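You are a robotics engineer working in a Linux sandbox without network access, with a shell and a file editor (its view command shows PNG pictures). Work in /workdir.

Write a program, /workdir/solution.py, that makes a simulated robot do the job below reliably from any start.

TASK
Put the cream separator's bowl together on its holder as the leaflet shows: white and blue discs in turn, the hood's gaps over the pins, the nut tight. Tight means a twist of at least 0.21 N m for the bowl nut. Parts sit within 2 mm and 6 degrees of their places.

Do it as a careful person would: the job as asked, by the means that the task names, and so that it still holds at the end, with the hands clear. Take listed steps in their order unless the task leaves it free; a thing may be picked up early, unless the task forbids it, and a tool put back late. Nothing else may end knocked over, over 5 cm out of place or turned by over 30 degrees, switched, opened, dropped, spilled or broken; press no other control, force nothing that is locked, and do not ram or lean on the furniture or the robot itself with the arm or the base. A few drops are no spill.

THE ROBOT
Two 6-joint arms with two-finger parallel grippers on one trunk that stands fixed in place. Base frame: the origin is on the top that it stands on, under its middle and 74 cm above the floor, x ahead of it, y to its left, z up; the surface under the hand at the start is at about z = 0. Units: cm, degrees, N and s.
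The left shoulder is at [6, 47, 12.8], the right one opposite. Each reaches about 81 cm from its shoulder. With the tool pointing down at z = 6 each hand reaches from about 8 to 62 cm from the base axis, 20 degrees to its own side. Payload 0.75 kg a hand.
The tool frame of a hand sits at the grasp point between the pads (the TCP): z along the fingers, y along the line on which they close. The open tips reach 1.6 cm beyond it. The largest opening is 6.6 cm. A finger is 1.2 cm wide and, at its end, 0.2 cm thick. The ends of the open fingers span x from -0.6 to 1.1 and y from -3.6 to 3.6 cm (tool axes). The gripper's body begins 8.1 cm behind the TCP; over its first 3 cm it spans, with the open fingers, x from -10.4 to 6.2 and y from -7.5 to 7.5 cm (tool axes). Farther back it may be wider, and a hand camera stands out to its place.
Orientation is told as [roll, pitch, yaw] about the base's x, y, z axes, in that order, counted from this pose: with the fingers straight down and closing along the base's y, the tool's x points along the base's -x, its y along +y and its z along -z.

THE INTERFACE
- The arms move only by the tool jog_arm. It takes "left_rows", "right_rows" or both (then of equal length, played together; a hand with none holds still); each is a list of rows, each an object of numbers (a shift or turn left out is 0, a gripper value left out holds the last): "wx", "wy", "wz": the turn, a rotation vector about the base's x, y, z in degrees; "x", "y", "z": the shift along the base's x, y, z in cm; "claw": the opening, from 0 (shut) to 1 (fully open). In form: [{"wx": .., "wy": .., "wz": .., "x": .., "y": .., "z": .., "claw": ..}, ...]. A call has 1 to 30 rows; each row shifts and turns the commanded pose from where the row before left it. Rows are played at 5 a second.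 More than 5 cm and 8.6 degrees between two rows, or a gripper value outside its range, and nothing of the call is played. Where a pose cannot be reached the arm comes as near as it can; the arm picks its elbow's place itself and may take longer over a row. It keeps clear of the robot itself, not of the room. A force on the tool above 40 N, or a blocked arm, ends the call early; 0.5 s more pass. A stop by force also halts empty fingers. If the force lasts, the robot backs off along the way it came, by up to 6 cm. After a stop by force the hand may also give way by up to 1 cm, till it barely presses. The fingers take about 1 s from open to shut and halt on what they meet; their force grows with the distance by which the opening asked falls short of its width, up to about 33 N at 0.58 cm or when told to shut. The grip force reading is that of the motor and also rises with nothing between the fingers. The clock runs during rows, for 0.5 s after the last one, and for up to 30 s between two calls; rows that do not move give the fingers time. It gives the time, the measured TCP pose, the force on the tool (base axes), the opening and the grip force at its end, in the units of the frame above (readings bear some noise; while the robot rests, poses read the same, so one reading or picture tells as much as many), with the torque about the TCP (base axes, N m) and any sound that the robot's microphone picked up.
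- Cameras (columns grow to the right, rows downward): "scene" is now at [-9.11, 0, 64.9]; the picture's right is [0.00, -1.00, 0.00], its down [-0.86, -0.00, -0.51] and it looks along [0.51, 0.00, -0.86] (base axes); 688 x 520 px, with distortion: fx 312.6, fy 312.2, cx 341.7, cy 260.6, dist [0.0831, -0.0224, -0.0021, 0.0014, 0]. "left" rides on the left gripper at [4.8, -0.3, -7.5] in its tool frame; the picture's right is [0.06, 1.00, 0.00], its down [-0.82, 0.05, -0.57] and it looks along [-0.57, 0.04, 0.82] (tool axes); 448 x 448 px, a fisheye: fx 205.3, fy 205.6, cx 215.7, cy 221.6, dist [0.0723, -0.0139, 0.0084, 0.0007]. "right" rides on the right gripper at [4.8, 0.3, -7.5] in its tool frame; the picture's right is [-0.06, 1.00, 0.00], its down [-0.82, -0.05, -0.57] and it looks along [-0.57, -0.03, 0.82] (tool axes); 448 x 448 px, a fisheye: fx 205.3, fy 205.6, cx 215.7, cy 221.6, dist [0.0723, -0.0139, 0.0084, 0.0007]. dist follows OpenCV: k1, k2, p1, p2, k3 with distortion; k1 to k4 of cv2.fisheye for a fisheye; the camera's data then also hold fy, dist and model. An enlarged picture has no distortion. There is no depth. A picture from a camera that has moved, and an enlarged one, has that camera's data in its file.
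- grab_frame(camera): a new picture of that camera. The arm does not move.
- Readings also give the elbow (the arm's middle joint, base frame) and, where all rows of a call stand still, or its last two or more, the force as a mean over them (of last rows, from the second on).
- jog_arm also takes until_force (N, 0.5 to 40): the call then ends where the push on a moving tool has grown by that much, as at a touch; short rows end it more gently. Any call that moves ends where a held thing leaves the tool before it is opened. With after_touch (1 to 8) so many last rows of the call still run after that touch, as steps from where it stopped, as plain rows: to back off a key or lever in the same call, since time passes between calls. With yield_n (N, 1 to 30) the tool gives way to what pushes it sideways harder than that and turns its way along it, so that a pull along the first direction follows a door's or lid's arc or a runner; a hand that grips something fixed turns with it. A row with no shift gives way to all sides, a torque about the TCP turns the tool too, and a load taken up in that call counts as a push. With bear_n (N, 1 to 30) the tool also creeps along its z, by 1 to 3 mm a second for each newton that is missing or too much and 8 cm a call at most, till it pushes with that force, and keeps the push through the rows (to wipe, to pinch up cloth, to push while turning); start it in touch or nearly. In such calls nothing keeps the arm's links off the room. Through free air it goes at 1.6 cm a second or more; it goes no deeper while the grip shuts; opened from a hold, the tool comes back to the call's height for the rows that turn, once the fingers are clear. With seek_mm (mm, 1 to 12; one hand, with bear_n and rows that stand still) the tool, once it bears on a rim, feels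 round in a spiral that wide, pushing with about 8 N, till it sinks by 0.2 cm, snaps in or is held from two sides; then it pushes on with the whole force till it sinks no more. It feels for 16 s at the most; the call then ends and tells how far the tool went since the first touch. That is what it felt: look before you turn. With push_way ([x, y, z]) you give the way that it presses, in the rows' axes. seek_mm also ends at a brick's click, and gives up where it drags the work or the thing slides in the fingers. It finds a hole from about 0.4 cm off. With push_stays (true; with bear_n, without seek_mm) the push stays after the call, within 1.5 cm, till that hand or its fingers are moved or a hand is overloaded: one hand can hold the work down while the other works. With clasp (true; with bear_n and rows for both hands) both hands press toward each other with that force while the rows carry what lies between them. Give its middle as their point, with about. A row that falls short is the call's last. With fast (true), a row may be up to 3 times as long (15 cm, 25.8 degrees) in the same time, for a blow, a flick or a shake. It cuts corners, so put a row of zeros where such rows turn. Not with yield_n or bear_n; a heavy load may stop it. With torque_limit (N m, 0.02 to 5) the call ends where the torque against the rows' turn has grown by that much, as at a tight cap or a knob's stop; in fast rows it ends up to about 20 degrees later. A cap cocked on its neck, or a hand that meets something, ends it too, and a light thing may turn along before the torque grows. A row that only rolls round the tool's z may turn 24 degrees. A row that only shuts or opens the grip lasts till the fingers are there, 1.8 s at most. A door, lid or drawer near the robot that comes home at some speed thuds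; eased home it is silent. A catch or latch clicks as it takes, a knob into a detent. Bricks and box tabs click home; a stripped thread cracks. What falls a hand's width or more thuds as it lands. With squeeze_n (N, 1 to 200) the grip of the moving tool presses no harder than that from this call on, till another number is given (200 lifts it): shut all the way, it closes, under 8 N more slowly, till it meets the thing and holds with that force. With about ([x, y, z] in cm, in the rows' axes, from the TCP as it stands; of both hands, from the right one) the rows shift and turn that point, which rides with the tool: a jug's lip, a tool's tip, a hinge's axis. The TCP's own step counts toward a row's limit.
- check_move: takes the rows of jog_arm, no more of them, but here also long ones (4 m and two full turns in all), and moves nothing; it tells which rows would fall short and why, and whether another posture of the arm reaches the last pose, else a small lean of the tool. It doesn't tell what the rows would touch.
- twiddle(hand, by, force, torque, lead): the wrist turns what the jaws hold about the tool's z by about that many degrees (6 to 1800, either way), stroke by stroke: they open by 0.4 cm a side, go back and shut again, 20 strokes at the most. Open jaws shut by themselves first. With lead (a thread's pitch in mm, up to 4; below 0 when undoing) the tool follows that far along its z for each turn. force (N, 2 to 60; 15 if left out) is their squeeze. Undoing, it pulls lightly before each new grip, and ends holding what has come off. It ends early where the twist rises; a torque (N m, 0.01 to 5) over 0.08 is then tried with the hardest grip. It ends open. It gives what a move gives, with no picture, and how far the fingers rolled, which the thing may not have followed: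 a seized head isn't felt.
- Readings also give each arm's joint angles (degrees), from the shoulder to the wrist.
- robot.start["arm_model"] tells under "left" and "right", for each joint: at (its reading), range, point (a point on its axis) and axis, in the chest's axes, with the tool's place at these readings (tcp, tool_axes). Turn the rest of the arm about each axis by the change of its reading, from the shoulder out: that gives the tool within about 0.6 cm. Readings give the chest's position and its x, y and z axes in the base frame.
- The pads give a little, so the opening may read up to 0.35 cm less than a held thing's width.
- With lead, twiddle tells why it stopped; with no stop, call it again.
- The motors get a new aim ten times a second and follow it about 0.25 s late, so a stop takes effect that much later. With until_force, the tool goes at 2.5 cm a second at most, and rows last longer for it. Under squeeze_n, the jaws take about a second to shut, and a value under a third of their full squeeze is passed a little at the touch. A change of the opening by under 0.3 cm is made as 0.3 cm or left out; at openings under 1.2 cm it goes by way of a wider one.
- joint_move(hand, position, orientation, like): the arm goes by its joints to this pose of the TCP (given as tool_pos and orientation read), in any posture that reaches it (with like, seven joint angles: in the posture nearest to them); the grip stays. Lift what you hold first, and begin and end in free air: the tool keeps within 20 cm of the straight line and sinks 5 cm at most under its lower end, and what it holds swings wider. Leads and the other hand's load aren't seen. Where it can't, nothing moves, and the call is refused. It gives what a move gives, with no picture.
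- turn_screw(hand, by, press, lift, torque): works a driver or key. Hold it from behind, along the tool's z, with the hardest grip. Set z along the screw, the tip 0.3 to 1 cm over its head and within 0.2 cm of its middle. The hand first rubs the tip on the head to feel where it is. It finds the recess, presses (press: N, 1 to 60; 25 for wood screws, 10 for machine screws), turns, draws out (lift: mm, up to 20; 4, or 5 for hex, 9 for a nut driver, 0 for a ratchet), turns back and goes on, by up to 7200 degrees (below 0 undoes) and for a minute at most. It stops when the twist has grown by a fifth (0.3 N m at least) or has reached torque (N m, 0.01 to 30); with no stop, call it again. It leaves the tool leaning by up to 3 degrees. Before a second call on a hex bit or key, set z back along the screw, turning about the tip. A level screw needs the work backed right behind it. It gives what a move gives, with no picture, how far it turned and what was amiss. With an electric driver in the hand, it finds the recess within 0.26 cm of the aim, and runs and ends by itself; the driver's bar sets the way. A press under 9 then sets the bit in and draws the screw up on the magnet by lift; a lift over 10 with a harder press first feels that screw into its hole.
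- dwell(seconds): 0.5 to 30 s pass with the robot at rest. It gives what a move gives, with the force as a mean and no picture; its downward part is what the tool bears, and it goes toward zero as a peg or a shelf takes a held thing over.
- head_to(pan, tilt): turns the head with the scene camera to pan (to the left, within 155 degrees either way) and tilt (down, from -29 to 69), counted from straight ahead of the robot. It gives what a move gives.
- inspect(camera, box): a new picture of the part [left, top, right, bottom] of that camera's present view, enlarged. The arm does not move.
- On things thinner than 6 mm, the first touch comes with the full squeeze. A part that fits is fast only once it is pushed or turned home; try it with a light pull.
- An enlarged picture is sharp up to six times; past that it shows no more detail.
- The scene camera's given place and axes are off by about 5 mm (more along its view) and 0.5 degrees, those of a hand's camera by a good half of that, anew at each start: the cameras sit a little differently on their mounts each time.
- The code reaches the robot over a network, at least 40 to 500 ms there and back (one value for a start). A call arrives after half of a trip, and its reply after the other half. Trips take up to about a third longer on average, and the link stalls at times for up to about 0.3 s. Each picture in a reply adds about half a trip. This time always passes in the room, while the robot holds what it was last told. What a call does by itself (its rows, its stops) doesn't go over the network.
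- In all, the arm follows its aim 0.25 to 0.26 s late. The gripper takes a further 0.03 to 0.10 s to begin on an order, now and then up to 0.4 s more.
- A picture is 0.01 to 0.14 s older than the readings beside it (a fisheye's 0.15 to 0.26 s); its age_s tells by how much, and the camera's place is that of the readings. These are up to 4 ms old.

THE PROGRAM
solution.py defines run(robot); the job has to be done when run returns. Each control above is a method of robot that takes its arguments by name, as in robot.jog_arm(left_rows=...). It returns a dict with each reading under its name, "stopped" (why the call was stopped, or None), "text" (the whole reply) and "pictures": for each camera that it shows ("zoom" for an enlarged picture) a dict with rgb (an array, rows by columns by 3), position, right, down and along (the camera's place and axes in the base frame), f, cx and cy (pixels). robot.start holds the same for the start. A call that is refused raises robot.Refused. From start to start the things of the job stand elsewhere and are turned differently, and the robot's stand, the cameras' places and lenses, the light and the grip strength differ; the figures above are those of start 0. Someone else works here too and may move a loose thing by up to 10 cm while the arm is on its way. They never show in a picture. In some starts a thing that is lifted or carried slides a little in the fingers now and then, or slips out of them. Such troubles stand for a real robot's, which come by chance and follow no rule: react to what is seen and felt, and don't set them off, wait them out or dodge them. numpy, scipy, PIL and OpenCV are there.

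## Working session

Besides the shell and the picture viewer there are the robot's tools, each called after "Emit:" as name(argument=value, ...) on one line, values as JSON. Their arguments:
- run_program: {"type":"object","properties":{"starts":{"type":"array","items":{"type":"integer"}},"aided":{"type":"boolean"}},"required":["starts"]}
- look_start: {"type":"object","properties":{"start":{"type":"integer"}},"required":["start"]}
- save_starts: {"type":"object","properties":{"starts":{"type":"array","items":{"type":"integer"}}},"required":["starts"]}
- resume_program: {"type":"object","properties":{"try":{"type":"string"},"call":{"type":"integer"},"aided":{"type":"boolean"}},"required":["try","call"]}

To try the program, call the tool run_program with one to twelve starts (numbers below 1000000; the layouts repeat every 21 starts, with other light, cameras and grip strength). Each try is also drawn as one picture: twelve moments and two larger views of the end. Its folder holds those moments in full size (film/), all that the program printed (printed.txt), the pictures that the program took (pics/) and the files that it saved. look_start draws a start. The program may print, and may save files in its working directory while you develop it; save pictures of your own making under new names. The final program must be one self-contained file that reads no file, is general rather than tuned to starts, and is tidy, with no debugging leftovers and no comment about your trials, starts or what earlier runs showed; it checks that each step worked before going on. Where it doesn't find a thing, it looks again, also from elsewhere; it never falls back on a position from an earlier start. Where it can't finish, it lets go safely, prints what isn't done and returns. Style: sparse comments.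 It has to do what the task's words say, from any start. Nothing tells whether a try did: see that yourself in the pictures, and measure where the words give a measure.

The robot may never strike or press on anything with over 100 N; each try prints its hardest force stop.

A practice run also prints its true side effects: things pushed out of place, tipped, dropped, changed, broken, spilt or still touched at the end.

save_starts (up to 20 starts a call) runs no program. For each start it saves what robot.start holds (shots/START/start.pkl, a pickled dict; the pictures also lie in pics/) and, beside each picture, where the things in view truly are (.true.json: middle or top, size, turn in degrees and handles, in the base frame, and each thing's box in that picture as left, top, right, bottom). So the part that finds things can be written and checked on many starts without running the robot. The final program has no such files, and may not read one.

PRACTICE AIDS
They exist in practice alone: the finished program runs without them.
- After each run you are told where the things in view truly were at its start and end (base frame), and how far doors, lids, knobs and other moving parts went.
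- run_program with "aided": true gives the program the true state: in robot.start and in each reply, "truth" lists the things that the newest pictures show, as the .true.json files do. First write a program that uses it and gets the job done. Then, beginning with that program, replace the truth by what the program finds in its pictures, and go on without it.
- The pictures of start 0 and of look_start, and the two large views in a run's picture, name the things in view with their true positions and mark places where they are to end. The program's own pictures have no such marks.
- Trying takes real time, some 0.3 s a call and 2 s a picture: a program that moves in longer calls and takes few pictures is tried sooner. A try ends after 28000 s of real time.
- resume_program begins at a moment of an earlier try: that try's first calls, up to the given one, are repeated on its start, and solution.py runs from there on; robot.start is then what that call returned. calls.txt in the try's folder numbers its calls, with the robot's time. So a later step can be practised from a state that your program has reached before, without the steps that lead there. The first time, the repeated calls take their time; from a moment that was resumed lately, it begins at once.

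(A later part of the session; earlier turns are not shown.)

```bash
cd /workdir && ls && wc -l src/*.py && cat src/a_geom.py src/b_parts.py
```

```text
__pycache__
armdata.pkl
col.pkl
dev.py
devlog.py
exp2.py
explib.py
fake.py
faults.py
fing.py
fing2.py
hy.py
kin.py
kin2.py
lay.py
lv.py
m1.py
m2.py
m3.py
mk.sh
mont.py
o1.txt
o2.txt
pics
rooms.pkl
rp.py
rp2.py
runs
sc.py
sh.py
sh.sh
shape.py
sheet.py
shots
solution.py
src
src_014
src_016
src_017
src_018
start0
t1.py
t10.py
t11.py
t12.py
t13.py
t14.py
t15.py
t16.py
t17.py
t18.py
t18b.py
t19.py
t2.py
t20.py
t21.py
t22.py
t23.py
t24.py
t25.py
t26.py
t27.py
t28.py
t29.py
t3.py
t4.py
t5.py
t6.py
t7.py
t8.py
t9.py
tt.py
vis0.py
x3.py
x4.py
x5.py
x6.py
x7.py
  216 src/a_geom.py
  100 src/b_parts.py
  367 src/c_view.py
  270 src/d_arm.py
  199 src/e_room.py
  559 src/f_job.py
 1711 total
"""Puts the cream separator's bowl together on its holder, guided by the cameras."""
import itertools

import cv2
import numpy as np
from scipy.spatial import ConvexHull
from scipy.spatial.transform import Rotation

inv, norm, rad, deg = np.linalg.inv, np.linalg.norm, np.radians, np.degrees
UP = np.array([0.0, 0.0, 1.0])


# ---------------------------------------------------------------- geometry

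def rot(vector):
    return cv2.Rodrigues(np.array(vector, float))[0]


def rotvec(R):
    return Rotation.from_matrix(R).as_rotvec()


def frame(R=np.eye(3), p=(0, 0, 0)):
    T = np.eye(4)
    T[:3, :3], T[:3, 3] = R, p
    return T


def upright(p, yaw=0.0):
    return frame(rot(UP * yaw), p)


def apply(T, X):
    return X @ T[:3, :3].T + T[:3, 3]


def unit(v):
    return v / np.maximum(norm(v, axis=-1, keepdims=True), 1e-12)


def nudged(T, step):
    """T turned about its own origin by step[:3] and shifted by step[3:]."""
    return frame(rot(step[:3]) @ T[:3, :3], T[:3, 3] + step[3:])


def gap(A, B):
    """The step that takes B to A."""
    return np.r_[rotvec(A[:3, :3] @ B[:3, :3].T), A[:3, 3] - B[:3, 3]]


def swing(a, b):
    """The shortest turn from direction a to direction b."""
    axis = np.cross(a, b)
    return rot(unit(axis) * np.arctan2(norm(axis), a @ b))


def yaw_of(T):
    level = swing(T[:3, 2], UP) @ T[:3, 0]
    return np.arctan2(level[1], level[0])


def tilt_of(T):
    return deg(np.arccos(np.clip(T[2, 2], -1, 1)))


def wrap(angle, period=2 * np.pi):
    return (angle + period / 2) % period - period / 2


def spread(tilt, yaw, level, height):
    """Standard deviations of a pose, from degrees and centimetres."""
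    return np.array([rad(tilt), rad(tilt), rad(yaw), level, level, height])


# ------------------------------------------------------------------ shapes

class Lathe:
    """A solid of revolution, given by (radius, height) pairs from the bottom up."""

    def __init__(self, profile, at=(0, 0, 0)):
        self.at = np.array(at, float)
        bands = [(*a, *b) for a, b in zip(profile, profile[1:]) if b[1] > a[1]]
        self.r0, self.z0, self.r1, self.z1 = np.array(bands, float).T
        self.middle = self.at + UP * (self.z0[0] + self.z1[-1]) / 2
        self.reach = np.hypot(max(r for r, _ in profile), (self.z1[-1] - self.z0[0]) / 2)

    def blocks(self, X, eye, grow):
        X, d = (X - self.at)[:, None], (eye - X)[:, None]
        dz = np.where(abs(d[..., 2]) < 1e-6, 1e-6, d[..., 2])
        ta, tb = (self.z0 - X[..., 2]) / dz, (self.z1 - X[..., 2]) / dz
        lo, hi = np.maximum(np.minimum(ta, tb), 1e-4), np.minimum(np.maximum(ta, tb), 1)
        slope = (self.r1 - self.r0) / (self.z1 - self.z0)
        r, dr = self.r0 + grow + slope * (X[..., 2] - self.z0), slope * dz
        a = (d[..., :2] ** 2).sum(-1) - dr ** 2
        b = (X[..., :2] * d[..., :2]).sum(-1) - r * dr
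        c = (X[..., :2] ** 2).sum(-1) - r ** 2
        nearest = np.clip(-b / np.where(a > 1e-9, a, 1e-9), lo, hi)
        inside = np.min([(a * t + 2 * b) * t + c for t in (lo, hi, nearest)], axis=0) < 0
        return (inside & (hi > lo)).any(1)


class Hull:
    """The convex solid around some points."""

    def __init__(self, points):
        points = np.array(points, float)
        self.planes = np.unique(ConvexHull(points).equations.round(6), axis=0)
        self.middle = (points.min(0) + points.max(0)) / 2
        self.reach = norm(points - self.middle, axis=1).max()

    def blocks(self, X, eye, grow):
        height = X @ self.planes[:, :3].T + self.planes[:, 3] - grow
        rate = (eye - X) @ self.planes[:, :3].T
        t = -height / np.where(abs(rate) < 1e-9, 1e-9, rate)
        enter = np.where(rate <= -1e-9, t, 0).max(1)
        leave = np.where(rate > -1e-9, t, 1).min(1)
        return np.maximum(enter, 0) < np.minimum(leave, 1)


def blocked(solids, X, eye, grow):
    out = np.zeros(len(X), bool)
    way = unit(X - eye)
    for solid in solids:
        to = solid.middle - eye
        near = np.flatnonzero((to @ to - (way @ to) ** 2 < (solid.reach + 0.5) ** 2) & ~out)
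        if len(near):
            out[near] = solid.blocks(X[near], eye, grow)
    return out


def rectangle(x, y, z):
    return [(x, y, z), (-x, y, z), (-x, -y, z), (x, -y, z)]


def rings(profile, count=12):
    a = np.arange(count) * 2 * np.pi / count
    return np.vstack([np.c_[r * np.cos(a), r * np.sin(a), np.full(count, z)] for r, z in profile])


def loop(corners):
    return list(zip(corners, corners[1:] + corners[:1]))


class Shape:
    """Solids, and the circles, flanks and lines on them that show as edges.

    A circle is (radius, height, wall, x, y); wall is the height of a thin band
    below it, negative where the band faces inward.
    """

    def __init__(self, solids, circles=(), flanks=(), lines=()):
        self.solids = list(solids)
        self.circles = [np.r_[c, 0, 0, 0][:5] for c in circles]
        self.flanks = list(flanks)
        self.lines = [np.array(line, float) for line in lines]

    def edges(self, eye, f, pitch=3.0):
        """Points on the edges that show from eye, some pixels apart, and their directions."""
        lines = list(self.lines)
        for (r0, z0), (r1, z1) in self.flanks:
            c = (r0 + (r1 - r0) / (z1 - z0) * (eye[2] - z0)) / max(norm(eye[:2]), 1e-6)
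            if abs(c) < 0.97:
                for a in np.arctan2(eye[1], eye[0]) + np.array([1, -1]) * np.arccos(c):
                    u = np.array([np.cos(a), np.sin(a), 0])
                    lines.append(np.array([u * r0 + UP * z0, u * r1 + UP * z1]))
        X, D, E = [], [], []
        for k, (r, z, wall, x, y) in enumerate(self.circles):
            n = int(np.clip(2 * np.pi * r * f / norm(eye - (x, y, z)) / pitch, 8, 90))
            a = np.arange(n) * 2 * np.pi / n
            out = np.c_[np.cos(a), np.sin(a), np.zeros(n)]
            top = r * out + (x, y, z)
            band = wall * f * (out * (eye - top)).sum(1) / ((eye - top) ** 2).sum(1)
            wide = band > 2.5
            top[(band > 0) & ~wide, 2] -= abs(wall) / 2
            X += [top, top[wide] - UP * abs(wall)]
            D.append(np.cross(UP, np.r_[out, out[wide]]))
            E.append(np.full(n + wide.sum(), k))
        for k, (a, b) in enumerate(lines, len(self.circles)):
            angle = np.arccos(min(unit(a - eye) @ unit(b - eye), 1))
            n = int(np.clip(angle * f / pitch, 1, 50))
            X.append(a + (np.arange(n)[:, None] + 0.75) / (n + 0.5) * (b - a))
            D.append(np.tile(unit(b - a), (n, 1)))
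            E.append(np.full(n, k))
        X, D, E = np.vstack(X), np.vstack(D), np.concatenate(E)
        seen = ~blocked(self.solids, X, eye, -0.02)
        return X[seen], D[seen], E[seen]


class Torus(Shape):
    """A ring of round section that lies on the level 0."""

    def __init__(self, radius, cord):
        super().__init__([])
        self.radius, self.cord = radius, cord

    def edges(self, eye, f, pitch=3.0):
        n = int(np.clip(2 * np.pi * self.radius * f / norm(eye) / pitch, 8, 90))
        core = rings([(self.radius, self.cord)], n)
        D = np.cross(UP, core) / self.radius
        side = self.cord * unit(np.cross(D, core - eye))
        return np.r_[core + side, core - side], np.r_[D, D], np.repeat([0, 1], n)


class Body:
    """A shape at a pose that is known to within sigma; a held one's pose is in the tool's frame."""

    def __init__(self, shape, T, sigma=np.zeros(6), kind=None, held=False):
        self.shape, self.T, self.sigma, self.kind, self.held = shape, T, sigma, kind, held
        self.support, self.seen = 0.0, 0

    def copy(self):
        return Body(self.shape, self.T.copy(), self.sigma, self.kind, self.held)

    @property
    def p(self):
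        return self.T[:3, 3]


# The parts, each with its origin in the middle of its foot (cm).

def turned(profile, circles, flanks, solids=(), lines=()):
    sides = [(profile[k], profile[k + 1]) for k in flanks]
    return Shape([Lathe(profile), *solids], circles, sides, lines)


def both_ends(points):
    return [np.array(points, float) * (s, s, 1) for s in (1, -1)]


PIN = [(r, y, z) for r in (3.7, 4.11) for y, z in
       ((0.3, 1.2), (0.3, 2.64), (0.06, 3), (-0.06, 3), (-0.3, 2.64), (-0.3, 1.2))]
PIN_EDGES = ((0, 1), (1, 2), (3, 4), (4, 5), (6, 7), (7, 8), (9, 10), (10, 11), (1, 7), (2, 8), (3, 9), (4, 10), (6, 11))
PIN_LINES = [line for a, b in PIN_EDGES for line in both_ends([PIN[a], PIN[b]])]
GAP_LINES = [line for y in (0.45, -0.45) for line in both_ends([(3.55, y, 0.5), (3.98, y, 0.5)])]
HEXAGON = [(1.732 * np.cos(a), 1.732 * np.sin(a)) for a in rad(np.arange(30, 390, 60))]

BASE = turned([(3.8, 1.2), (3.8, 1.8), (3.06, 1.8), (2.96, 2.1), (0.7, 2.1), (0.7, 10), (0.39, 10.6)],
              [(3.8, 1.8, 0.6), (3, 2.1, 0.3), (0.7, 2.1), (0.39, 10.6)], [4, 5],
              [Hull(p) for p in both_ends(PIN)], PIN_LINES)
RING = Torus(3.3, 0.2)
CONE = turned([(2.75, 0), (2.75, 0.07), (1.35, 1.7), (1.05, 1.7), (1.05, 5.2), (0.92, 5.7)],
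              [(2.75, 0.07, 0.07), (1.35, 1.7), (0.75, 5.7)], [1, 3])
DISC = turned([(3, 0), (3, 0.25), (1.45, 2)], [(3, 0.25, 0.25), (1.1, 2)], [1])
TOP_DISC = turned([(3, 0), (3, 0.25), (1.4, 2), (1.4, 3.4)], [(3, 0.25, 0.25), (1.4, 3.4), (1.1, 3.4)], [1, 2])
HOOD = turned([(4.02, 0), (4.02, 0.5), (3.56, 0.5), (3.56, 3.77), (1.83, 5.77), (1.83, 7.2)],
              [(4.02, 0.5), (3.56, 0.5), (3.56, 3.77), (1.83, 5.77), (1.82, 7.2), (0.75, 7.2)], [2, 3, 4],
              lines=GAP_LINES)
NUT = Shape([Hull([(x, y, z) for x, y in HEXAGON for z in (0, 1.3)])], [(0.72, 1.3)],
            lines=[line for z in (0, 1.3) for line in loop([(x, y, z) for x, y in HEXAGON])])
HOLDER = Shape([Hull(rectangle(5.12, 3.52, 0) + rectangle(5.12, 3.52, 1.03)),
                Hull(rectangle(2.43, 1.82, 1) + rectangle(2.43, 1.82, 2.5))],
               [(0.36, 1.22, 0, x, y) for x, y, _ in rectangle(4.12, 2.52, 0)],
               lines=loop(rectangle(5.12, 3.52, 1.03)) + loop(rectangle(2.43, 1.82, 2.5))
               + loop(rectangle(1.52, 0.92, 2.5)))
MACHINE = turned([(8.7, 0), (8.7, 1.2), (6.3, 2.7), (5.2, 12), (7.15, 12), (7.15, 18.7), (3, 18.7), (3, 25),
                  (9.45, 25), (11.55, 33.3)], [(8.7, 1.2, 1.2), (7.15, 18.7), (9.45, 25), (11.55, 33.3), (10.85, 33.3)], [8])
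SPOUTS = np.array([[(7, 0, 14), (13.8, 0, 11.5)], [(5.44, 4.41, 17.5), (10.72, 8.68, 15)]])
LEAFLET = Shape([], lines=loop([(21, 0, 0.5), (-21, 0, 0.5), (-21, 14.1, 26.5), (21, 14.1, 26.5)]))


def pegs(side):
    """Where the pegs stand on the board left (1) or right (-1) of the holder."""
    return np.array([(x, y, 2) for x in (-9.2, 0, 9.2) for y in (-4.6, 4.6) if (x, y) != (-side * 9.2, 4.6)])


def board(side):
    """A drying board with all its discs."""
    solids = [Hull(rectangle(13.79, 8.98, 0) + rectangle(13.79, 8.98, 0.97))]
    solids += [Lathe([(3, 0), (3, 0.25), (1.4, 2), (1.4, 3.4)], p) for p in pegs(side)]
    return Shape(solids, [(3, 2.25, 0.25, x, y) for x, y, _ in pegs(side)], lines=loop(rectangle(13.79, 8.98, 0.97)))


def fingers(opening):
    """The two fingers in the tool's frame."""
    wedge = [(1.0, -0.1, 1.65), (-0.3, -0.1, 1.65), (1.0, 0.3, 1.65), (-2.7, 0.5, -5.3),
             (1.9, 0.5, -3.6), (2.05, 2.9, -3.6), (-2.7, 3, -5.3)]
    knuckle = [(x, y, z) for x in (-2.5, 2.5) for y in (0.55, 3.5) for z in (-3.6, -8)]
    tip = [[(0.75, 0, 1.6), (-0.22, 0, 1.6)], [(-0.22, 0, 1.6), (-2.32, 0.57, -4.07)],
           [(0.75, 0.2, 1.6), (1.49, 1.75, -2.07)]]

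    def pair(points):
        return [(np.array(points) + (0, opening / 2, 0)) * (1, s, 1) for s in (1, -1)]
    return (Shape([Hull(p) for p in pair(wedge) + pair(knuckle)]),
            Shape([], lines=[line for ends in tip for line in pair(ends)]))


class Kind:
    """What a thing looks like: its edges, its colour and where that shows, its bulk and its symmetry."""

    def __init__(self, name, shape, colour, skin, bulk, period=0):
        self.name, self.shape, self.colour, self.period = name, shape, colour, rad(period)
        self.skin, self.bulk, self.profile = rings(skin), rings(bulk), bulk
        self.middle = self.skin.mean(0)
        self.radius, self.height = np.max(bulk, axis=0)


HOLDER_KIND = Kind("holder", HOLDER, "red", [(3, 1.03), (1.7, 2.5)], [(5.1, 0), (2.4, 2.5)], 180)
MACHINE_KIND = Kind("separator", MACHINE, "red", [(7.5, 2), (6, 6)], [(8.7, 0)])
KINDS = {kind.name: kind for kind in (
    Kind("base", BASE, "steel", [(3.4, 1.8), (2, 2.1), (0.7, 4)], [(1.1, 0), (3.9, 1.2), (4.1, 3), (0.7, 3.1), (0.7, 7), (0.4, 10.6)], 180),
    Kind("ring", RING, "black", [(3.3, 0.25)], [(3.5, 0), (3.5, 0.4)]),
    Kind("cone", CONE, "brass", [(2, 0.95), (1.05, 3)], [(2.75, 0), (1.3, 1.7), (1, 5.7)]),
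    Kind("white disc", DISC, "white", [(2.2, 1.15)], [(3, 0), (1.45, 2)]),
    Kind("blue disc", DISC, "blue", [(2.2, 1.15)], [(3, 0), (1.45, 2)]),
    Kind("top disc", TOP_DISC, "red", [(2.2, 1.15), (1.4, 2.7)], [(3, 0), (1.4, 2), (1.4, 3.4)]),
    Kind("hood", HOOD, "steel", [(3.56, 2), (2.7, 4.8), (1.3, 7.2)], [(4, 0), (3.56, 3.8), (1.83, 5.8), (1.83, 7.2)], 180),
    Kind("nut", NUT, "brass", [(1.15, 1.3)], [(1.7, 0), (1.7, 1.3)], 60))}


def hand_balls(opening):
    """Balls that fill the hand, as centres in the tool's frame and radii."""
    finger = [(0.25, 0.1, 1.2, 0.5), (0.2, 0.4, 0, 0.9), (0, 0.8, -1.5, 1.4), (-0.2, 1.3, -3.4, 2.1), (0, 1.5, -6, 2.5)]
    return np.array([(x, s * (opening / 2 + y), z, r) for x, y, z, r in finger for s in (1, -1)]
                    + [(x, y, -9.7, 2.2) for x in (-1.5, 1.5) for y in (-5.5, -2, 2, 5.5)]
                    + [(4.8, 0, -8.8, 2.3), (4.5, 0, -12.5, 2.5), (-5, 0, -10.6, 2.8), (-8, 0, -10.6, 2.6),
                       (0, 0, -14, 4), (0, 0, -20, 4.5)])
```

```bash
cd /workdir && cat src/c_view.py
```

```text
# ------------------------------------------------------------------ seeing

def ramp(values, zero, one):
    return np.clip((values - zero) / (one - zero), 0, 1)


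class View:
    """A picture with its lens and its camera's pose."""

    def __init__(self, picture):
        self.rgb, self.model, self.dist = picture["rgb"], picture.get("model"), picture.get("dist")
        self.f = np.array([picture["f"], picture.get("fy", picture["f"])])
        self.c = np.array([picture["cx"], picture["cy"]])
        u, _, v = np.linalg.svd(np.array([picture[k] for k in ("right", "down", "along")]).T)
        self.T = frame(u @ v, picture["position"])
        self.hand = np.eye(4)
        self.soft = cv2.GaussianBlur(self.rgb.astype(np.float32), (0, 0), 0.6)
        self.tone = np.sqrt(self.soft + 8)
        self.slopes, self.tints = {}, {}

    def project(self, X):
        P = (X - self.T[:3, 3]) @ self.T[:3, :3]
        if self.model == "fisheye":
            r = np.maximum(np.hypot(P[..., 0], P[..., 1]), 1e-9)
            t, k = np.arctan2(r, P[..., 2]), self.dist
            q = np.minimum(t * t, 3)
            t = t * (1 + q * (k[0] + q * (k[1] + q * (k[2] + q * k[3]))))
            return P[..., :2] * (t / r)[..., None] * self.f + self.c
        x, y = (P[..., k] / np.maximum(P[..., 2], 1e-3) for k in (0, 1))
        if self.model == "radial":
            k1, k2, p1, p2, k3 = self.dist
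            q = np.minimum(x * x + y * y, 2.5)
            g = 1 + q * (k1 + q * (k2 + q * k3))
            x, y = (x * g + 2 * p1 * x * y + p2 * (q + 2 * x * x),
                    y * g + 2 * p2 * x * y + p1 * (q + 2 * y * y))
        return np.stack([x, y], -1) * self.f + self.c

    def ground(self, uv, z):
        """Where the ray through a pixel meets the level z."""
        d = (np.asarray(uv, float) - self.c) / self.f
        for _ in range(12):
            t = norm(d) + 1e-9
            way = self.T[:3, :3] @ (np.r_[d * np.sin(t) / t, np.cos(t)] if self.model == "fisheye" else np.r_[d, 1])
            d = d + 0.7 * (uv - self.project(self.T[:3, 3] + way)) / self.f
        return self.T[:3, 3] + way * (z - self.T[2, 3]) / way[2]

    def shows(self, uv, margin=4):
        h, w = self.rgb.shape[:2]
        ok = (uv > margin).all(-1) & (uv[..., 0] < w - margin) & (uv[..., 1] < h - margin)
        if self.model == "fisheye":
            ok &= norm((uv - self.c) / self.f, axis=-1) < 1.17
        return ok

    @staticmethod
    def sample(image, uv):
        flat = np.clip(uv, -9, 9999).reshape(-1, 2).astype(np.float32)
        grid = np.resize(flat, (len(flat) // 512 + 1, 512, 2))
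        out = cv2.remap(image, grid, None, cv2.INTER_LINEAR, borderMode=cv2.BORDER_REPLICATE)
        return out.reshape(-1, *image.shape[2:])[:len(flat)].reshape(*uv.shape[:-1], *image.shape[2:])

    def agreement(self, uv, n, blur):
        """How far the picture has an edge across n at each of these pixels, from -1 to 1."""
        if blur not in self.slopes:
            gx, gy = (cv2.Sobel(self.tone, cv2.CV_32F, a, 1 - a) / 8 for a in (1, 0))
            field = np.dstack([(gx * gx - gy * gy).sum(2), 2 * (gx * gy).sum(2), (gx * gx + gy * gy).sum(2)])
            field = cv2.GaussianBlur(field, (0, 0), 0.7)
            field = field[..., :2] / (field[..., 2:] + 0.08)
            self.slopes[blur] = cv2.GaussianBlur(field, (0, 0), blur) if blur else field
        g = self.sample(self.slopes[blur], uv)
        return g[..., 0] * (n[..., 0] ** 2 - n[..., 1] ** 2) + g[..., 1] * 2 * n[..., 0] * n[..., 1]

    def tint(self, colour):
        """How far each pixel has this colour, from 0 to 1."""
        if not self.tints:
            c = np.log(self.soft + 6)
            red, blue, light = c[..., 0] - c[..., 1], c[..., 2] - c[..., 1], c.mean(2)
            lit = light >= min(3.6, light.max())
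            light = light - np.median(light[lit])
            cool = blue - red - np.clip(np.median((blue - red)[lit]) + 0.43, -0.2, 0)
            grey = ramp(cool, 0.45, 0.25)
            self.tints = {"brass": ramp(blue, -0.5, -0.75), "blue": ramp(cool, 0.25, 0.5),
                          "red": ramp(red, 0.6, 0.85) * ramp(blue, -0.9, -0.6), "black": ramp(light, -0.4, -0.8),
                          "white": ramp(cool, -0.38, -0.22) * ramp(light, -0.4, 0) * grey,
                          "steel": ramp(cool + 0.3 * light, -0.5, 0.1) * ramp(light, -0.8, -0.3) * grey}
        return self.tints[colour]

    def scale(self, p):
        return self.f[0] / norm(p - self.T[:3, 3])

    def crossings(self, uv, n, reach):
        """Offsets and strengths of the edges met along the normals."""
        s = np.arange(-reach - 1, reach + 1.01, 0.5)
        line = uv[:, None] + n[:, None] * s[:, None]
        side = np.c_[-n[:, 1], n[:, 0]][:, None]
        left, mid, right = (self.sample(self.tone, line + k * side) for k in (-1.2, 0, 1.2))
        tone = (left + mid + right) / 3
        g = norm(tone[:, 2:] - tone[:, :-2], axis=2)
        along = norm(left - right, axis=2)[:, 2:-2] / 2.4
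        a, b, c = g[:, :-2], g[:, 1:-1], g[:, 2:]
        strength = np.where((b >= a) & (b > c) & (b > 1.5 * along), b, 0)
        return s[2:-2] + np.clip(0.25 * (a - c) / np.minimum(a - 2 * b + c, -1e-6), -0.3, 0.3), strength

    def place(self, body):
        return self.T @ self.hand @ body.T if body.held else body.T

    def unhidden(self, W, bodies, grow):
        ok = self.shows(self.project(W))
        for body in bodies:
            if ok.any():
                back = inv(self.place(body))
                ok[ok] = ~blocked(body.shape.solids, apply(back, W[ok]), apply(back, self.T[:3, 3]), grow)
        return ok

    def outline(self, body, others=(), pitch=3.0):
        """The body's edge points that show: in its own frame, their directions and edge numbers."""
        T = self.place(body)
        X, D, E = body.shape.edges(apply(inv(T), self.T[:3, 3]), self.f[0], pitch)
        ok = self.unhidden(apply(T, X), [other for other in others if other is not body], 0.08)
        return X[ok], D[ok], E[ok]

    def normals(self, T, X, D):
        uv = self.project(apply(T, X))
        t = unit(self.project(apply(T, X + 0.01 * D)) - uv)
        return uv, np.stack([t[..., 1], -t[..., 0]], -1)


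def fit(view, bodies, camera=None, cover=(), reaches=(5, 4, 3, 2, 2, 1.5)):
    """Moves the bodies, and the camera if its sigma is given, till their edges meet the picture's."""
    everything = [*bodies, *cover]
    start = [b.T.copy() for b in bodies] + [view.T.copy()]
    sigma = np.concatenate([b.sigma for b in bodies] + [np.zeros(6) if camera is None else camera])
    prior = 1 / np.maximum(sigma, 1e-6) ** 2
    normal = np.diag(prior)
    for turn, reach in enumerate(reaches):
        if turn % 2 == 0:
            marks = [view.outline(b, everything) for b in bodies]
            owner = np.concatenate([np.full(len(m[0]), k) for k, m in enumerate(marks)])
            if not len(owner):
                break
        uv, n = map(np.vstack, zip(*(view.normals(view.place(b), *m[:2]) for b, m in zip(bodies, marks))))
        offsets, strength = view.crossings(uv, n, reach)
        merit = np.minimum(strength, 1.5) ** 0.7 * (strength > 0.12)
        for scale in (0.6 * reach, 0.4 * reach, 0.3 * reach):
            W = np.vstack([apply(view.place(b), m[0]) for b, m in zip(bodies, marks)])
            now = view.project(W)
            miss = offsets - ((now - uv) * n).sum(1)[:, None]
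            weight = merit / (1 + (miss / scale) ** 2) ** 2
            pick = np.arange(len(W)), weight.argmax(1)
            miss, weight = miss[pick], weight[pick] * 2
            g = np.stack([((view.project(W + e) - now) * n).sum(1) for e in np.eye(3) * 1e-3], 1) * 1e3
            J = np.zeros((len(W), len(prior)))
            for k, b in enumerate(bodies):
                i = owner == k
                axes = (view.T @ view.hand)[:3, :3] if b.held else np.eye(3)
                J[i, 6 * k:6 * k + 6] = np.c_[np.cross(W[i] - view.place(b)[:3, 3], g[i]) @ axes, g[i] @ axes]
                if not b.held:
                    J[i, -6:] = -np.c_[np.cross(W[i] - view.T[:3, 3], g[i]), g[i]]
            drift = np.concatenate([gap(T, T0) for T, T0 in zip([b.T for b in bodies] + [view.T], start)])
            normal = J.T @ (J * weight[:, None]) + np.diag(prior)
            step = np.linalg.solve(normal, J.T @ (weight * miss) - prior * drift).reshape(-1, 6)
            for b, s in zip([*bodies, view], step):
                b.T = nudged(b.T, s)
    doubt = np.sqrt(np.diag(inv(normal))).reshape(-1, 6)
    for k, b in enumerate(bodies):
        mine = owner == k
        b.seen, b.doubt = mine.sum(), doubt[k]
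        b.support = np.mean((abs(miss[mine]) < 0.8) & (weight[mine] > 0.05)) if b.seen else 0.0
    return doubt[-1]


def grid(*axes):
    return np.stack(np.meshgrid(*axes, indexing="ij"), -1).reshape(-1, len(axes))


def span(half, step):
    return np.arange(-round(half / step), round(half / step) + 1) * step


def scan(view, W, D, pivot, steps, blur):
    """The agreement of edge points with the picture after each of these steps about the pivot."""
    n = view.normals(np.eye(4), W, D)[1]
    scores = []
    for part in np.array_split(steps, len(steps) * len(W) // 200000 + 1):
        R = Rotation.from_rotvec(part[:, :3]).as_matrix().transpose(0, 2, 1)
        P = (W - pivot) @ R + pivot + part[:, None, 3:]
        uv = view.project(P)
        if abs(steps[:, :3]).max() > 0.2:
            t = unit(view.project(P + 0.01 * D @ R) - uv)
            n = np.stack([t[..., 1], -t[..., 0]], -1)
        scores.append(view.agreement(uv, n, blur).mean(1))
    return np.concatenate(scores)


def edge_points(view, bodies, others, most=250):
    marks = [(view.place(b), *view.outline(b, others)[:2]) for b in bodies]
    W, D = np.vstack([apply(T, X) for T, X, _ in marks]), np.vstack([D @ T[:3, :3].T for T, _, D in marks])
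    keep = np.linspace(0, len(W) - 1, min(most, len(W))).astype(int)
    return W[keep], D[keep]


def shift_camera(view, bodies, others, steps, blur=1.0):
    W, D = edge_points(view, bodies, others)
    if len(W) > 10:
        step = steps[scan(view, W, D, view.T[:3, 3], steps, blur).argmax()]
        R = rot(-step[:3])
        view.T = frame(R @ view.T[:3, :3], view.T[:3, 3] - R @ step[3:])


def shift_body(view, body, others, steps, blur=1.0):
    W, D = edge_points(view, [body], others, 150)
    if len(W) > 10:
        T = view.place(body)
        T = nudged(T, steps[scan(view, W, D, T[:3, 3], steps, blur).argmax()])
        body.T = inv(view.T @ view.hand) @ T if body.held else T


def shifts(level, step, height=0.0, rise=0.4):
    return grid([0], [0], [0], span(level, step), span(level, step), span(height, rise))


def lines_shown(view, body, others):
    """How well a body's straight edges show, on both sides of its x axis."""
    X, D, E = view.outline(body, others, 2.0)
    uv, n = view.normals(view.place(body), X, D)
    first = len(body.shape.circles)
    mine = (E >= first) & (E < first + len(body.shape.lines))
    mine[mine] = ~((norm(uv[mine, None] - uv[~mine], axis=2) < 3.5) & (abs(n[mine] @ n[~mine].T) > 0.8)).any(1)
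    X, uv, n = X[mine], uv[mine], n[mine]
    contrast = norm(view.sample(view.tone, uv + 1.5 * n) - view.sample(view.tone, uv - 1.5 * n), axis=1)
    merit = view.agreement(uv, n, 0) * np.minimum(contrast, 1.5)
    sides = np.bincount(2 * (X[:, 0] > 0) + (X[:, 1] > 0), merit, 4).reshape(2, 2)
    return (1.5 * sides.min(1).sum() + 0.25 * sides.sum()) / np.sqrt(len(uv) + 10)


def gaps_shown(view, hood, others, angles):
    """For each turn of the hood, how far its flange's colour breaks off where the gaps would be."""
    W = apply(view.place(hood), rings([(3.88, 0.5)], 360))
    seen = view.unhidden(W + 0.05 * view.place(hood)[:3, 2], [hood, *others], 0.06)
    if seen.sum() < 50:
        return 0.0
    around, tone = rad(np.flatnonzero(seen)), view.sample(view.tone, view.project(W[seen]))
    usual = np.median(tone[abs(wrap(around[:, None] - around)).argsort(1)[:, :50]], axis=1)
    odd = ramp(norm(tone - usual, axis=1), 1.5, 3) - 0.4
    off = deg(abs(wrap(around - angles[:, None], np.pi)))
    return 0.3 * np.select([off < 6.8, off < 11], [1, -1.5]) @ odd


def turn_body(view, body, others, angles):
    """Turns a body about its own axis by the angle at which it shows best."""
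    turned = [Body(body.shape, body.T @ upright((0, 0, 0), angle), held=body.held) for angle in angles]
    others = [other for other in others if other is not body]
    scores = np.array([lines_shown(view, b, others) for b in turned])
    if body.shape is HOOD:
        scores += gaps_shown(view, body, others, angles)
    body.T = turned[np.argmax(scores - 0.01 * abs(angles))].T


def shift_ring(view, ring, others, steps):
    """Shifts a ring to where the picture gets lighter all round its outer edge."""
    outside, inside = (apply(ring.T, rings([(RING.radius + r, RING.cord)], 48)) for r in (0.32, 0.08))
    seen = view.unhidden(outside + UP * RING.cord, others, 0.3)
    outside, inside = (view.sample(view.tone, view.project(W + steps[:, None, 3:])).mean(2) for W in (outside, inside))
    ring.T = nudged(ring.T, steps[(np.minimum(outside - inside, 4) @ seen).argmax()])


def likeness(view, body, others=()):
    """How well a body's edges and colour agree with the picture; about 0 for chance and 1 at best."""
    T, kind = view.place(body), body.kind
    X, D, _ = view.outline(body, others)
    if len(X) < 12:
        return 0.0
    edges = view.agreement(*view.normals(T, X, D), 0).mean()
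    if kind is None or kind.colour == "steel":
        return edges
    skin = apply(T, kind.skin)
    skin = skin[view.unhidden(skin, (body, *others), -0.15)]
    if len(skin) < 2:
        return edges * (T[2, 2] < 0.3)
    return edges * ramp(view.sample(view.tint(kind.colour), view.project(skin)).mean(), 0.05, 0.35)


def blobs(view, kind, level, count):
    """Pixels where a patch of about the kind's size and colour lies over the bench."""
    size = kind.radius * view.scale(view.ground(np.array(view.rgb.shape[1::-1]) / 2, 0)) / 2
    small = cv2.resize(view.tint(kind.colour), None, fx=0.5, fy=0.5, interpolation=cv2.INTER_AREA)
    if kind.shape is RING:
        wide = cv2.morphologyEx(small, cv2.MORPH_OPEN, np.ones((int(size / 3) + 3,) * 2))
        peak = cv2.GaussianBlur(small - cv2.dilate(wide, np.ones((5, 5))), (0, 0), 0.8 * size)
    else:
        peak = cv2.GaussianBlur(small, (0, 0), 0.6 * size) - 0.8 * cv2.GaussianBlur(small, (0, 0), 1.5 * size)
    tops = np.argwhere((peak >= cv2.dilate(peak, np.ones((int(size) + 2,) * 2))) & (peak > 0.02))
    found = []
    for v, u in sorted(tops, key=lambda top: -peak[tuple(top)]):
        uv = np.array([u, v]) * 2 + 0.5
        p = view.ground(uv, level + kind.middle[2])
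        if view.shows(uv) and -8 < p[0] < 72 and abs(p[1]) < 76 and norm(view.project(p) - uv) < 3:
            found.append((peak[v, u], uv, p))
        if len(found) == count:
            break
    return found


def attitudes(kind, tilts):
    yaws = np.arange(0, kind.period, rad(12 if kind.shape is NUT else 5)) if kind.shape in (NUT, HOLDER) else [0]
    out = []
    for tilt in rad(tilts):
        count = max(1, round(30 * np.sin(tilt)))
        for a in np.arange(count) * 2 * np.pi / count:
            out += [rot([tilt * np.cos(a), tilt * np.sin(a), 0]) @ rot(UP * yaw) for yaw in yaws]
    return out


def rough_pose(view, kind, uv, level, turns, others):
    """The best of these attitudes for a thing that rests on the level near a pixel, and its score."""
    best, half = (-1, None), 0.5 + kind.radius * (1.1 if kind.shape is RING else 0.7)
    steps = shifts(half, max(0.2, half / 16))
    for R in turns:
        height = level - ((kind.bulk - kind.middle) @ R.T)[:, 2].min()
        middle = view.ground(uv, height)
        body = Body(kind.shape, frame(R, middle - R @ kind.middle), kind=kind)
        W, D = edge_points(view, [body], others, 70)
        if len(W) > 12:
            scores = scan(view, W, D, middle, steps, max(1, round(view.scale(middle) * max(0.13, half / 25))))
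            if scores.max() > best[0]:
                body.T = nudged(body.T, steps[scores.argmax()])
                best = scores.max(), body
    return best


def refine(view, body, others, tilt):
    """Brings a body that is roughly right onto the picture's edges."""
    steps = grid(*[span(rad(tilt), rad(2))] * 2, [0], *[span(0.3, 0.1)] * 2, [0])
    steps[:, 3:] -= np.cross(steps[:, :3], view.place(body)[:3, :3] @ body.kind.middle)
    shift_body(view, body, others, steps)
    fit(view, [body], None, others, (3, 2))
    if body.kind.period:
        turn_body(view, body, others, span(body.kind.period / 2, rad(2)))
    fit(view, [body], None, others, (3, 2, 2, 1.5))


def find(views, kind, level=0.0, tilts=(0,), count=1, known=(), covers=()):
    """The things of a kind that show best in these views, each with its likeness as its support."""
    spots = sorted(((*blob, view) for view in views for blob in blobs(view, kind, level, count + 8)),
                   key=lambda spot: -spot[0])
    chosen, turns = [], attitudes(kind, tilts)
    for _, uv, p, view in spots:
        margin = min(*uv, *(view.rgb.shape[1::-1] - uv)) / view.scale(p)
        twin = [c for c in chosen if norm(c[0] - p) < 2.5]
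        if twin and twin[0][1] < min(margin, kind.radius + 3):
            twin[0][1:] = margin, uv, view
        elif not twin and len(chosen) < 2 * count + 8 and all(norm((p - b.p)[:2]) > 2 for b in known):
            chosen.append([p, margin, uv, view])
    rough = [(*rough_pose(view, kind, uv, level, turns, covers), view) for _, _, uv, view in chosen]
    found = []
    for _, body, view in sorted(rough, key=lambda r: -r[0])[:count + 4]:
        if body is not None:
            body.sigma = spread(4 if len(tilts) > 1 else 0.3, 3, 0.5, 0.15)
            refine(view, body, covers, 6 if len(tilts) > 1 else 0)
            body.support, body.view = likeness(view, body, covers), view
            found.append(body)
    best = []
    for body in sorted(found, key=lambda b: -b.support):
        if all(norm((body.p - b.p)[:2]) > 2.5 for b in best):
            best.append(body)
    return best[:count]
```

```bash
cd /workdir && cat src/d_arm.py
```

```text
# -------------------------------------------------------------------- arms

JOINTS = [0, 1, 3, 4, 5, 6]
DOWN = np.diag([-1.0, 1.0, -1.0])
FULL_OPENING = 6.6
TIP = 1.6
ARM_LENGTH = 60.6
# How far each joint trails its command, in degrees: always, and per cm of the hand's lever.
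FRICTION = np.array([0.22, 0.1, 0.42, 0.09, 0.08, 0.2])
LOAD_FRICTION = np.array([0, 0.013, 0, 0, 0, 0])
LOAD_SAG = np.array([0, 0.025, 0.023, 0, 0, 0])


class Trouble(Exception):
    """A step did not work."""


def heading(yaw, lean=0.0):
    """The tool pointing down and leaning toward yaw by so many degrees, its camera behind."""
    return rot(UP * yaw) @ rot([0, -rad(lean), 0]) @ DOWN


def raised(T, height):
    return frame(T[:3, :3], T[:3, 3] + UP * height)


def row(step):
    values = zip(("wx", "wy", "wz", "x", "y", "z"), np.r_[deg(step[:3]), step[3:]])
    return {key: float(value) for key, value in values if abs(value) > 1e-6} or {"z": 0.0}


def eased(length, step):
    """Shares of a way, row by row, that start and end gently."""
    t = np.linspace(0, 1, int(np.ceil(1.5 * length / step + 1.5)) + 1)[1:]
    return t * t * (3 - 2 * t)


class Arm:
    """An arm that is moved by true poses; it learns its friction and its readings' error."""

    def __init__(self, robot, side):
        self.robot, self.side = robot, side
        start, model = robot.start, robot.start["arm_model"][side]
        chest = frame(np.array(start["chest axes"]).T, start["chest position"])
        self.axes = unit(np.array(model["axis"])[JOINTS] @ chest[:3, :3].T)
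        self.points = apply(chest, np.array(model["point"])[JOINTS])
        self.shoulder = self.points[1]
        self.zero = np.array(model["at"])[JOINTS]
        self.first = self.pose_in(start)
        self.read(start)
        self.sag, self.friction = np.zeros(6), FRICTION.copy()
        self.command = self.forward(self.q + 0.7 * self.band(self.q)[0])[0]
        self.offset = self.usual_offset = np.zeros(6)
        self.held, self.wide = None, FULL_OPENING
        self.mount = self.find_mount(View(start["pictures"][side]))

    def pose_in(self, reply):
        turn = Rotation.from_euler("xyz", reply[self.side + "_orientation"], degrees=True)
        return frame(turn.as_matrix() @ DOWN, reply[self.side + "_tool_pos"])

    def read(self, reply):
        angles = np.array(reply[self.side + "_joint angles"])[JOINTS]
        self.q = self.inverse(self.pose_in(reply), angles)
        self.opening = reply[self.side + "_opening"]
        self.reply = reply

    def find_mount(self, view):
        """The camera's pose in the tool's frame, from the fingertips' edges."""
        view.T = inv(self.first) @ view.T
        tips = Body(fingers(self.opening)[1], np.eye(4), np.zeros(6))
        shift_camera(view, [tips], [], shifts(0.6, 0.06, 0.6, 0.15), 0.7)
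        fit(view, [tips], spread(0.2, 0.2, 0.25, 0.25), reaches=(3, 2, 2, 1.5))
        return view.T

    def forward(self, q):
        T, axes, points = np.eye(4), [], []
        for axis, point, angle in zip(self.axes, self.points, rad(q - self.zero)):
            axes.append(T[:3, :3] @ axis)
            points.append(apply(T, point))
            R = rot(axis * angle)
            T = T @ frame(R, point - R @ point)
        T = T @ self.first
        return T, rad(np.c_[axes, np.cross(axes, T[:3, 3] - np.array(points))].T)

    def inverse(self, T, q):
        for _ in range(25):
            F, J = self.forward(q)
            step = np.linalg.solve(J.T @ J + 1e-9 * np.eye(6), J.T @ gap(T, F))
            q = q + step / max(1, abs(step).max() / 25)
            if abs(step).max() < 0.01:
                break
        return q

    @property
    def T(self):
        return self.forward(self.q + self.offset)[0]

    def seen_at(self, T):
        self.offset = self.inverse(T, self.q) - self.q

    def bearing(self, p):
        return np.arctan2(p[1] - self.shoulder[1], p[0] - self.shoulder[0])

    def wrist(self, T):
        """From shoulder to wrist at this pose of the tool."""
        return apply(T @ inv(self.first), self.points[4]) - self.shoulder

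    def stretch(self, T):
        """How far the wrist is from the shoulder by the elbow's reading."""
        return norm(self.wrist(T)) + 0.18 * self.usual_offset[2]

    def wrist_angles(self, T):
        """How far the wrist is bent and rolled, in degrees."""
        wrist = self.wrist(T)
        rise = np.arcsin(unit(wrist)[2]) - np.arccos(min(norm(wrist) / ARM_LENGTH, 1))
        x, y, z = (unit(wrist * (1, 1, 0)) * np.cos(rise) + UP * np.sin(rise)) @ T[:3, :3]
        return deg(np.arccos(z)), deg(abs(np.arctan2(y, -x)))

    def twist(self, T):
        return wrap(yaw_of(T[:3, :3] @ DOWN) - self.bearing(T[:3, 3]))

    def strain(self, T):
        """How awkward a pose is for the arm; in the hundreds where it is out of reach."""
        stretch, (bend, roll) = self.stretch(T), self.wrist_angles(T)
        return ((roll / 70) ** 2 + 0.5 * max(stretch - 54, 0) ** 2 + 0.02 * max(bend - 105, 30 - bend, 0) ** 2
                + 500 * (stretch > 59.2 or roll > 160 or bend > 122))

    def balls(self):
        balls = hand_balls(max(self.opening, 3))
        if self.held:
            load = apply(self.held.T, rings(self.held.kind.profile, 8))
            balls = np.r_[balls, np.c_[load, np.full(len(load), 0.2)]]
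        return balls

    # Ways are lists of true poses, one for each row.

    def line(self, A, B, step=2.0):
        d = gap(B, A)
        length = max(norm(d[3:]), deg(norm(d[:3])) * step / 6)
        return [nudged(A, d * s) for s in eased(length, step)] if length > 1e-3 else [B]

    def arc(self, A, B, step=3.5):
        """The way round the shoulder."""
        ends = []
        for T in (A, B):
            bearing, twist = self.bearing(T[:3, 3]), self.twist(T)
            lean = rotvec(rot(-UP * (bearing + twist)) @ T[:3, :3] @ DOWN)
            ends.append(np.r_[bearing, twist, lean, norm((T[:3, 3] - self.shoulder)[:2]), T[2, 3]])
        a, d = ends[0], ends[1] - ends[0]
        length = norm([d[0] * max(ends[0][5], ends[1][5]), d[5], d[6]])
        turn = deg(max(norm([d[0] + d[1], *d[2:5]]), abs(d[1])))
        way = []
        for s in eased(max(length, turn * step / 7.5), step):
            bearing, twist, *lean, radius, z = a + d * s
            p = self.shoulder[:2] + radius * np.array([np.cos(bearing), np.sin(bearing)])
            way.append(frame(rot(UP * (bearing + twist)) @ rot(lean) @ DOWN, (*p, z)))
        return way

    def band(self, q):
        """The middle and half the width of the band of commands that leave the joints at q."""
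        T, J = self.forward(q)
        lever = deg(J[5] - 12 * np.cross(J[:3].T, T[:3, 2])[:, 2])
        return self.sag + LOAD_SAG * lever, self.friction + LOAD_FRICTION * abs(lever)

    def commands_for(self, way):
        """Commands that lead the joints by their friction, the joints' last aim and their last directions."""
        q, commands = self.q, []
        middle, half = self.band(q)
        lead = np.clip((self.inverse(self.command, q) - q - middle) / half, -1, 1)
        for T in way:
            aim = self.inverse(T, q + self.offset) - self.offset
            middle, half = self.band(aim)
            lead = np.clip(lead + 15 * (aim - q) / half, -1, 1)
            q = aim
            commands.append(self.forward(q + middle + lead * half)[0])
        return commands, q, lead

    def idle(self):
        """The command that leaves the arm where it is, pressing on nothing."""
        return self.forward(self.q + self.band(self.q)[0])[0]

    def reaches(self, way):
        """Whether the robot's own limits allow this way."""
        commands = self.commands_for(way[:-4:len(way) // 26 + 1] + way[-4:])[0]
        rows = [row(gap(B, A)) for A, B in zip([self.command, *commands], commands)]
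        try:
            return "fall short" not in self.robot.check_move(**{self.side + "_rows": rows})["text"]
        except self.robot.Refused:
            return False

    def play(self, commands, opening=None, **options):
        """Goes through these commands; tells whether they all ran in full."""
        whole = True
        while commands:
            rows, command = [], self.command
            while commands and len(rows) < 30:
                step = gap(commands[0], command)
                parts = int(max(norm(step[3:]) / 4.9, deg(norm(step[:3])) / 8.5)) + 1
                rows.append(row(step / parts))
                command, commands = nudged(command, step / parts), commands[parts == 1:]
            if opening is not None:
                rows[0]["claw"], opening = opening / FULL_OPENING, None
            try:
                self.read(self.robot.jog_arm(**{self.side + "_rows": rows}, **options))
            except self.robot.Refused as refusal:
                raise Trouble(f"a move was refused: {refusal}")
            self.command = command
            if self.reply["stopped"]:
                self.command = self.pose_in(self.reply)
                return False
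            if "out of reach" in self.reply["text"]:
                self.command, whole = self.idle(), False
        return whole

    def follow(self, way, free=True, opening=None):
        commands, aim, lead = self.commands_for(way)
        if self.play(commands + commands[-1:], opening) and free and norm(self.reply[self.side + "_wrist_force"]) < 18:
            miss = np.clip(aim - self.q, -2, 2) * abs(lead)
            self.sag = np.clip(self.sag + np.where(abs(miss) > 0.5, 0.7, 0.45) * miss, -3, 3)
            self.friction = np.clip(self.friction + 0.12 * np.clip(miss, -0.3, 0.3) * lead, 0.03, 1)
        if self.reply["stopped"]:
            raise Trouble(f"the {self.side} arm was stopped: {self.reply['stopped']}")

    def move(self, T, step=2.0, free=True):
        self.follow(self.line(self.T, T, step), free)

    def settle(self, T, within=0.06, tries=4, height=1.0):
        for _ in range(tries):
            if self.distance(T, height) < within:
                break
            self.move(T)

    def distance(self, T, height=1.0):
        """How far the tool is from a pose; height is the weight of the vertical part."""
        return norm(gap(T, self.T) * (6, 6, 6, 1, 1, height))

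    def relax(self):
        self.play([self.idle()])

    def roll(self, angle, step=8.4, **options):
        """Rolls about the tool's z by so many degrees; tells whether it got there."""
        angles = np.linspace(0, rad(angle), int(abs(angle) / step) + 2)[1:]
        return self.play([self.command @ upright((0, 0, 0), a) for a in angles], **options)

    def claw(self, opening, force=None):
        self.play([self.command] * 2, opening, **({"squeeze_n": force} if force else {}))

    # The hand's camera.

    def view(self, picture):
        view = View(picture)
        view.T, view.hand = self.T @ self.mount, inv(self.mount)
        return view

    def picture(self):
        return self.view(self.robot.grab_frame(camera=self.side)["pictures"][self.side])

    def enlarged(self, view, points, margin=12):
        uv = view.project(points)
        middle, half = (uv.min(0) + uv.max(0)) / 2, max(np.ptp(uv, axis=0).max() / 2 + margin, 38)
        size = view.rgb.shape[0]
        half = min(half, size / 2)
        corner = np.clip(middle - half, 0, size - 2 * half)
        box = [int(v) for v in (*corner, *(corner + 2 * half))]
        return self.view(self.robot.inspect(camera=self.side, box=box)["pictures"]["zoom"])

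    def cover(self):
        return Body(fingers(self.opening)[0], np.eye(4), np.zeros(6), held=True)
```

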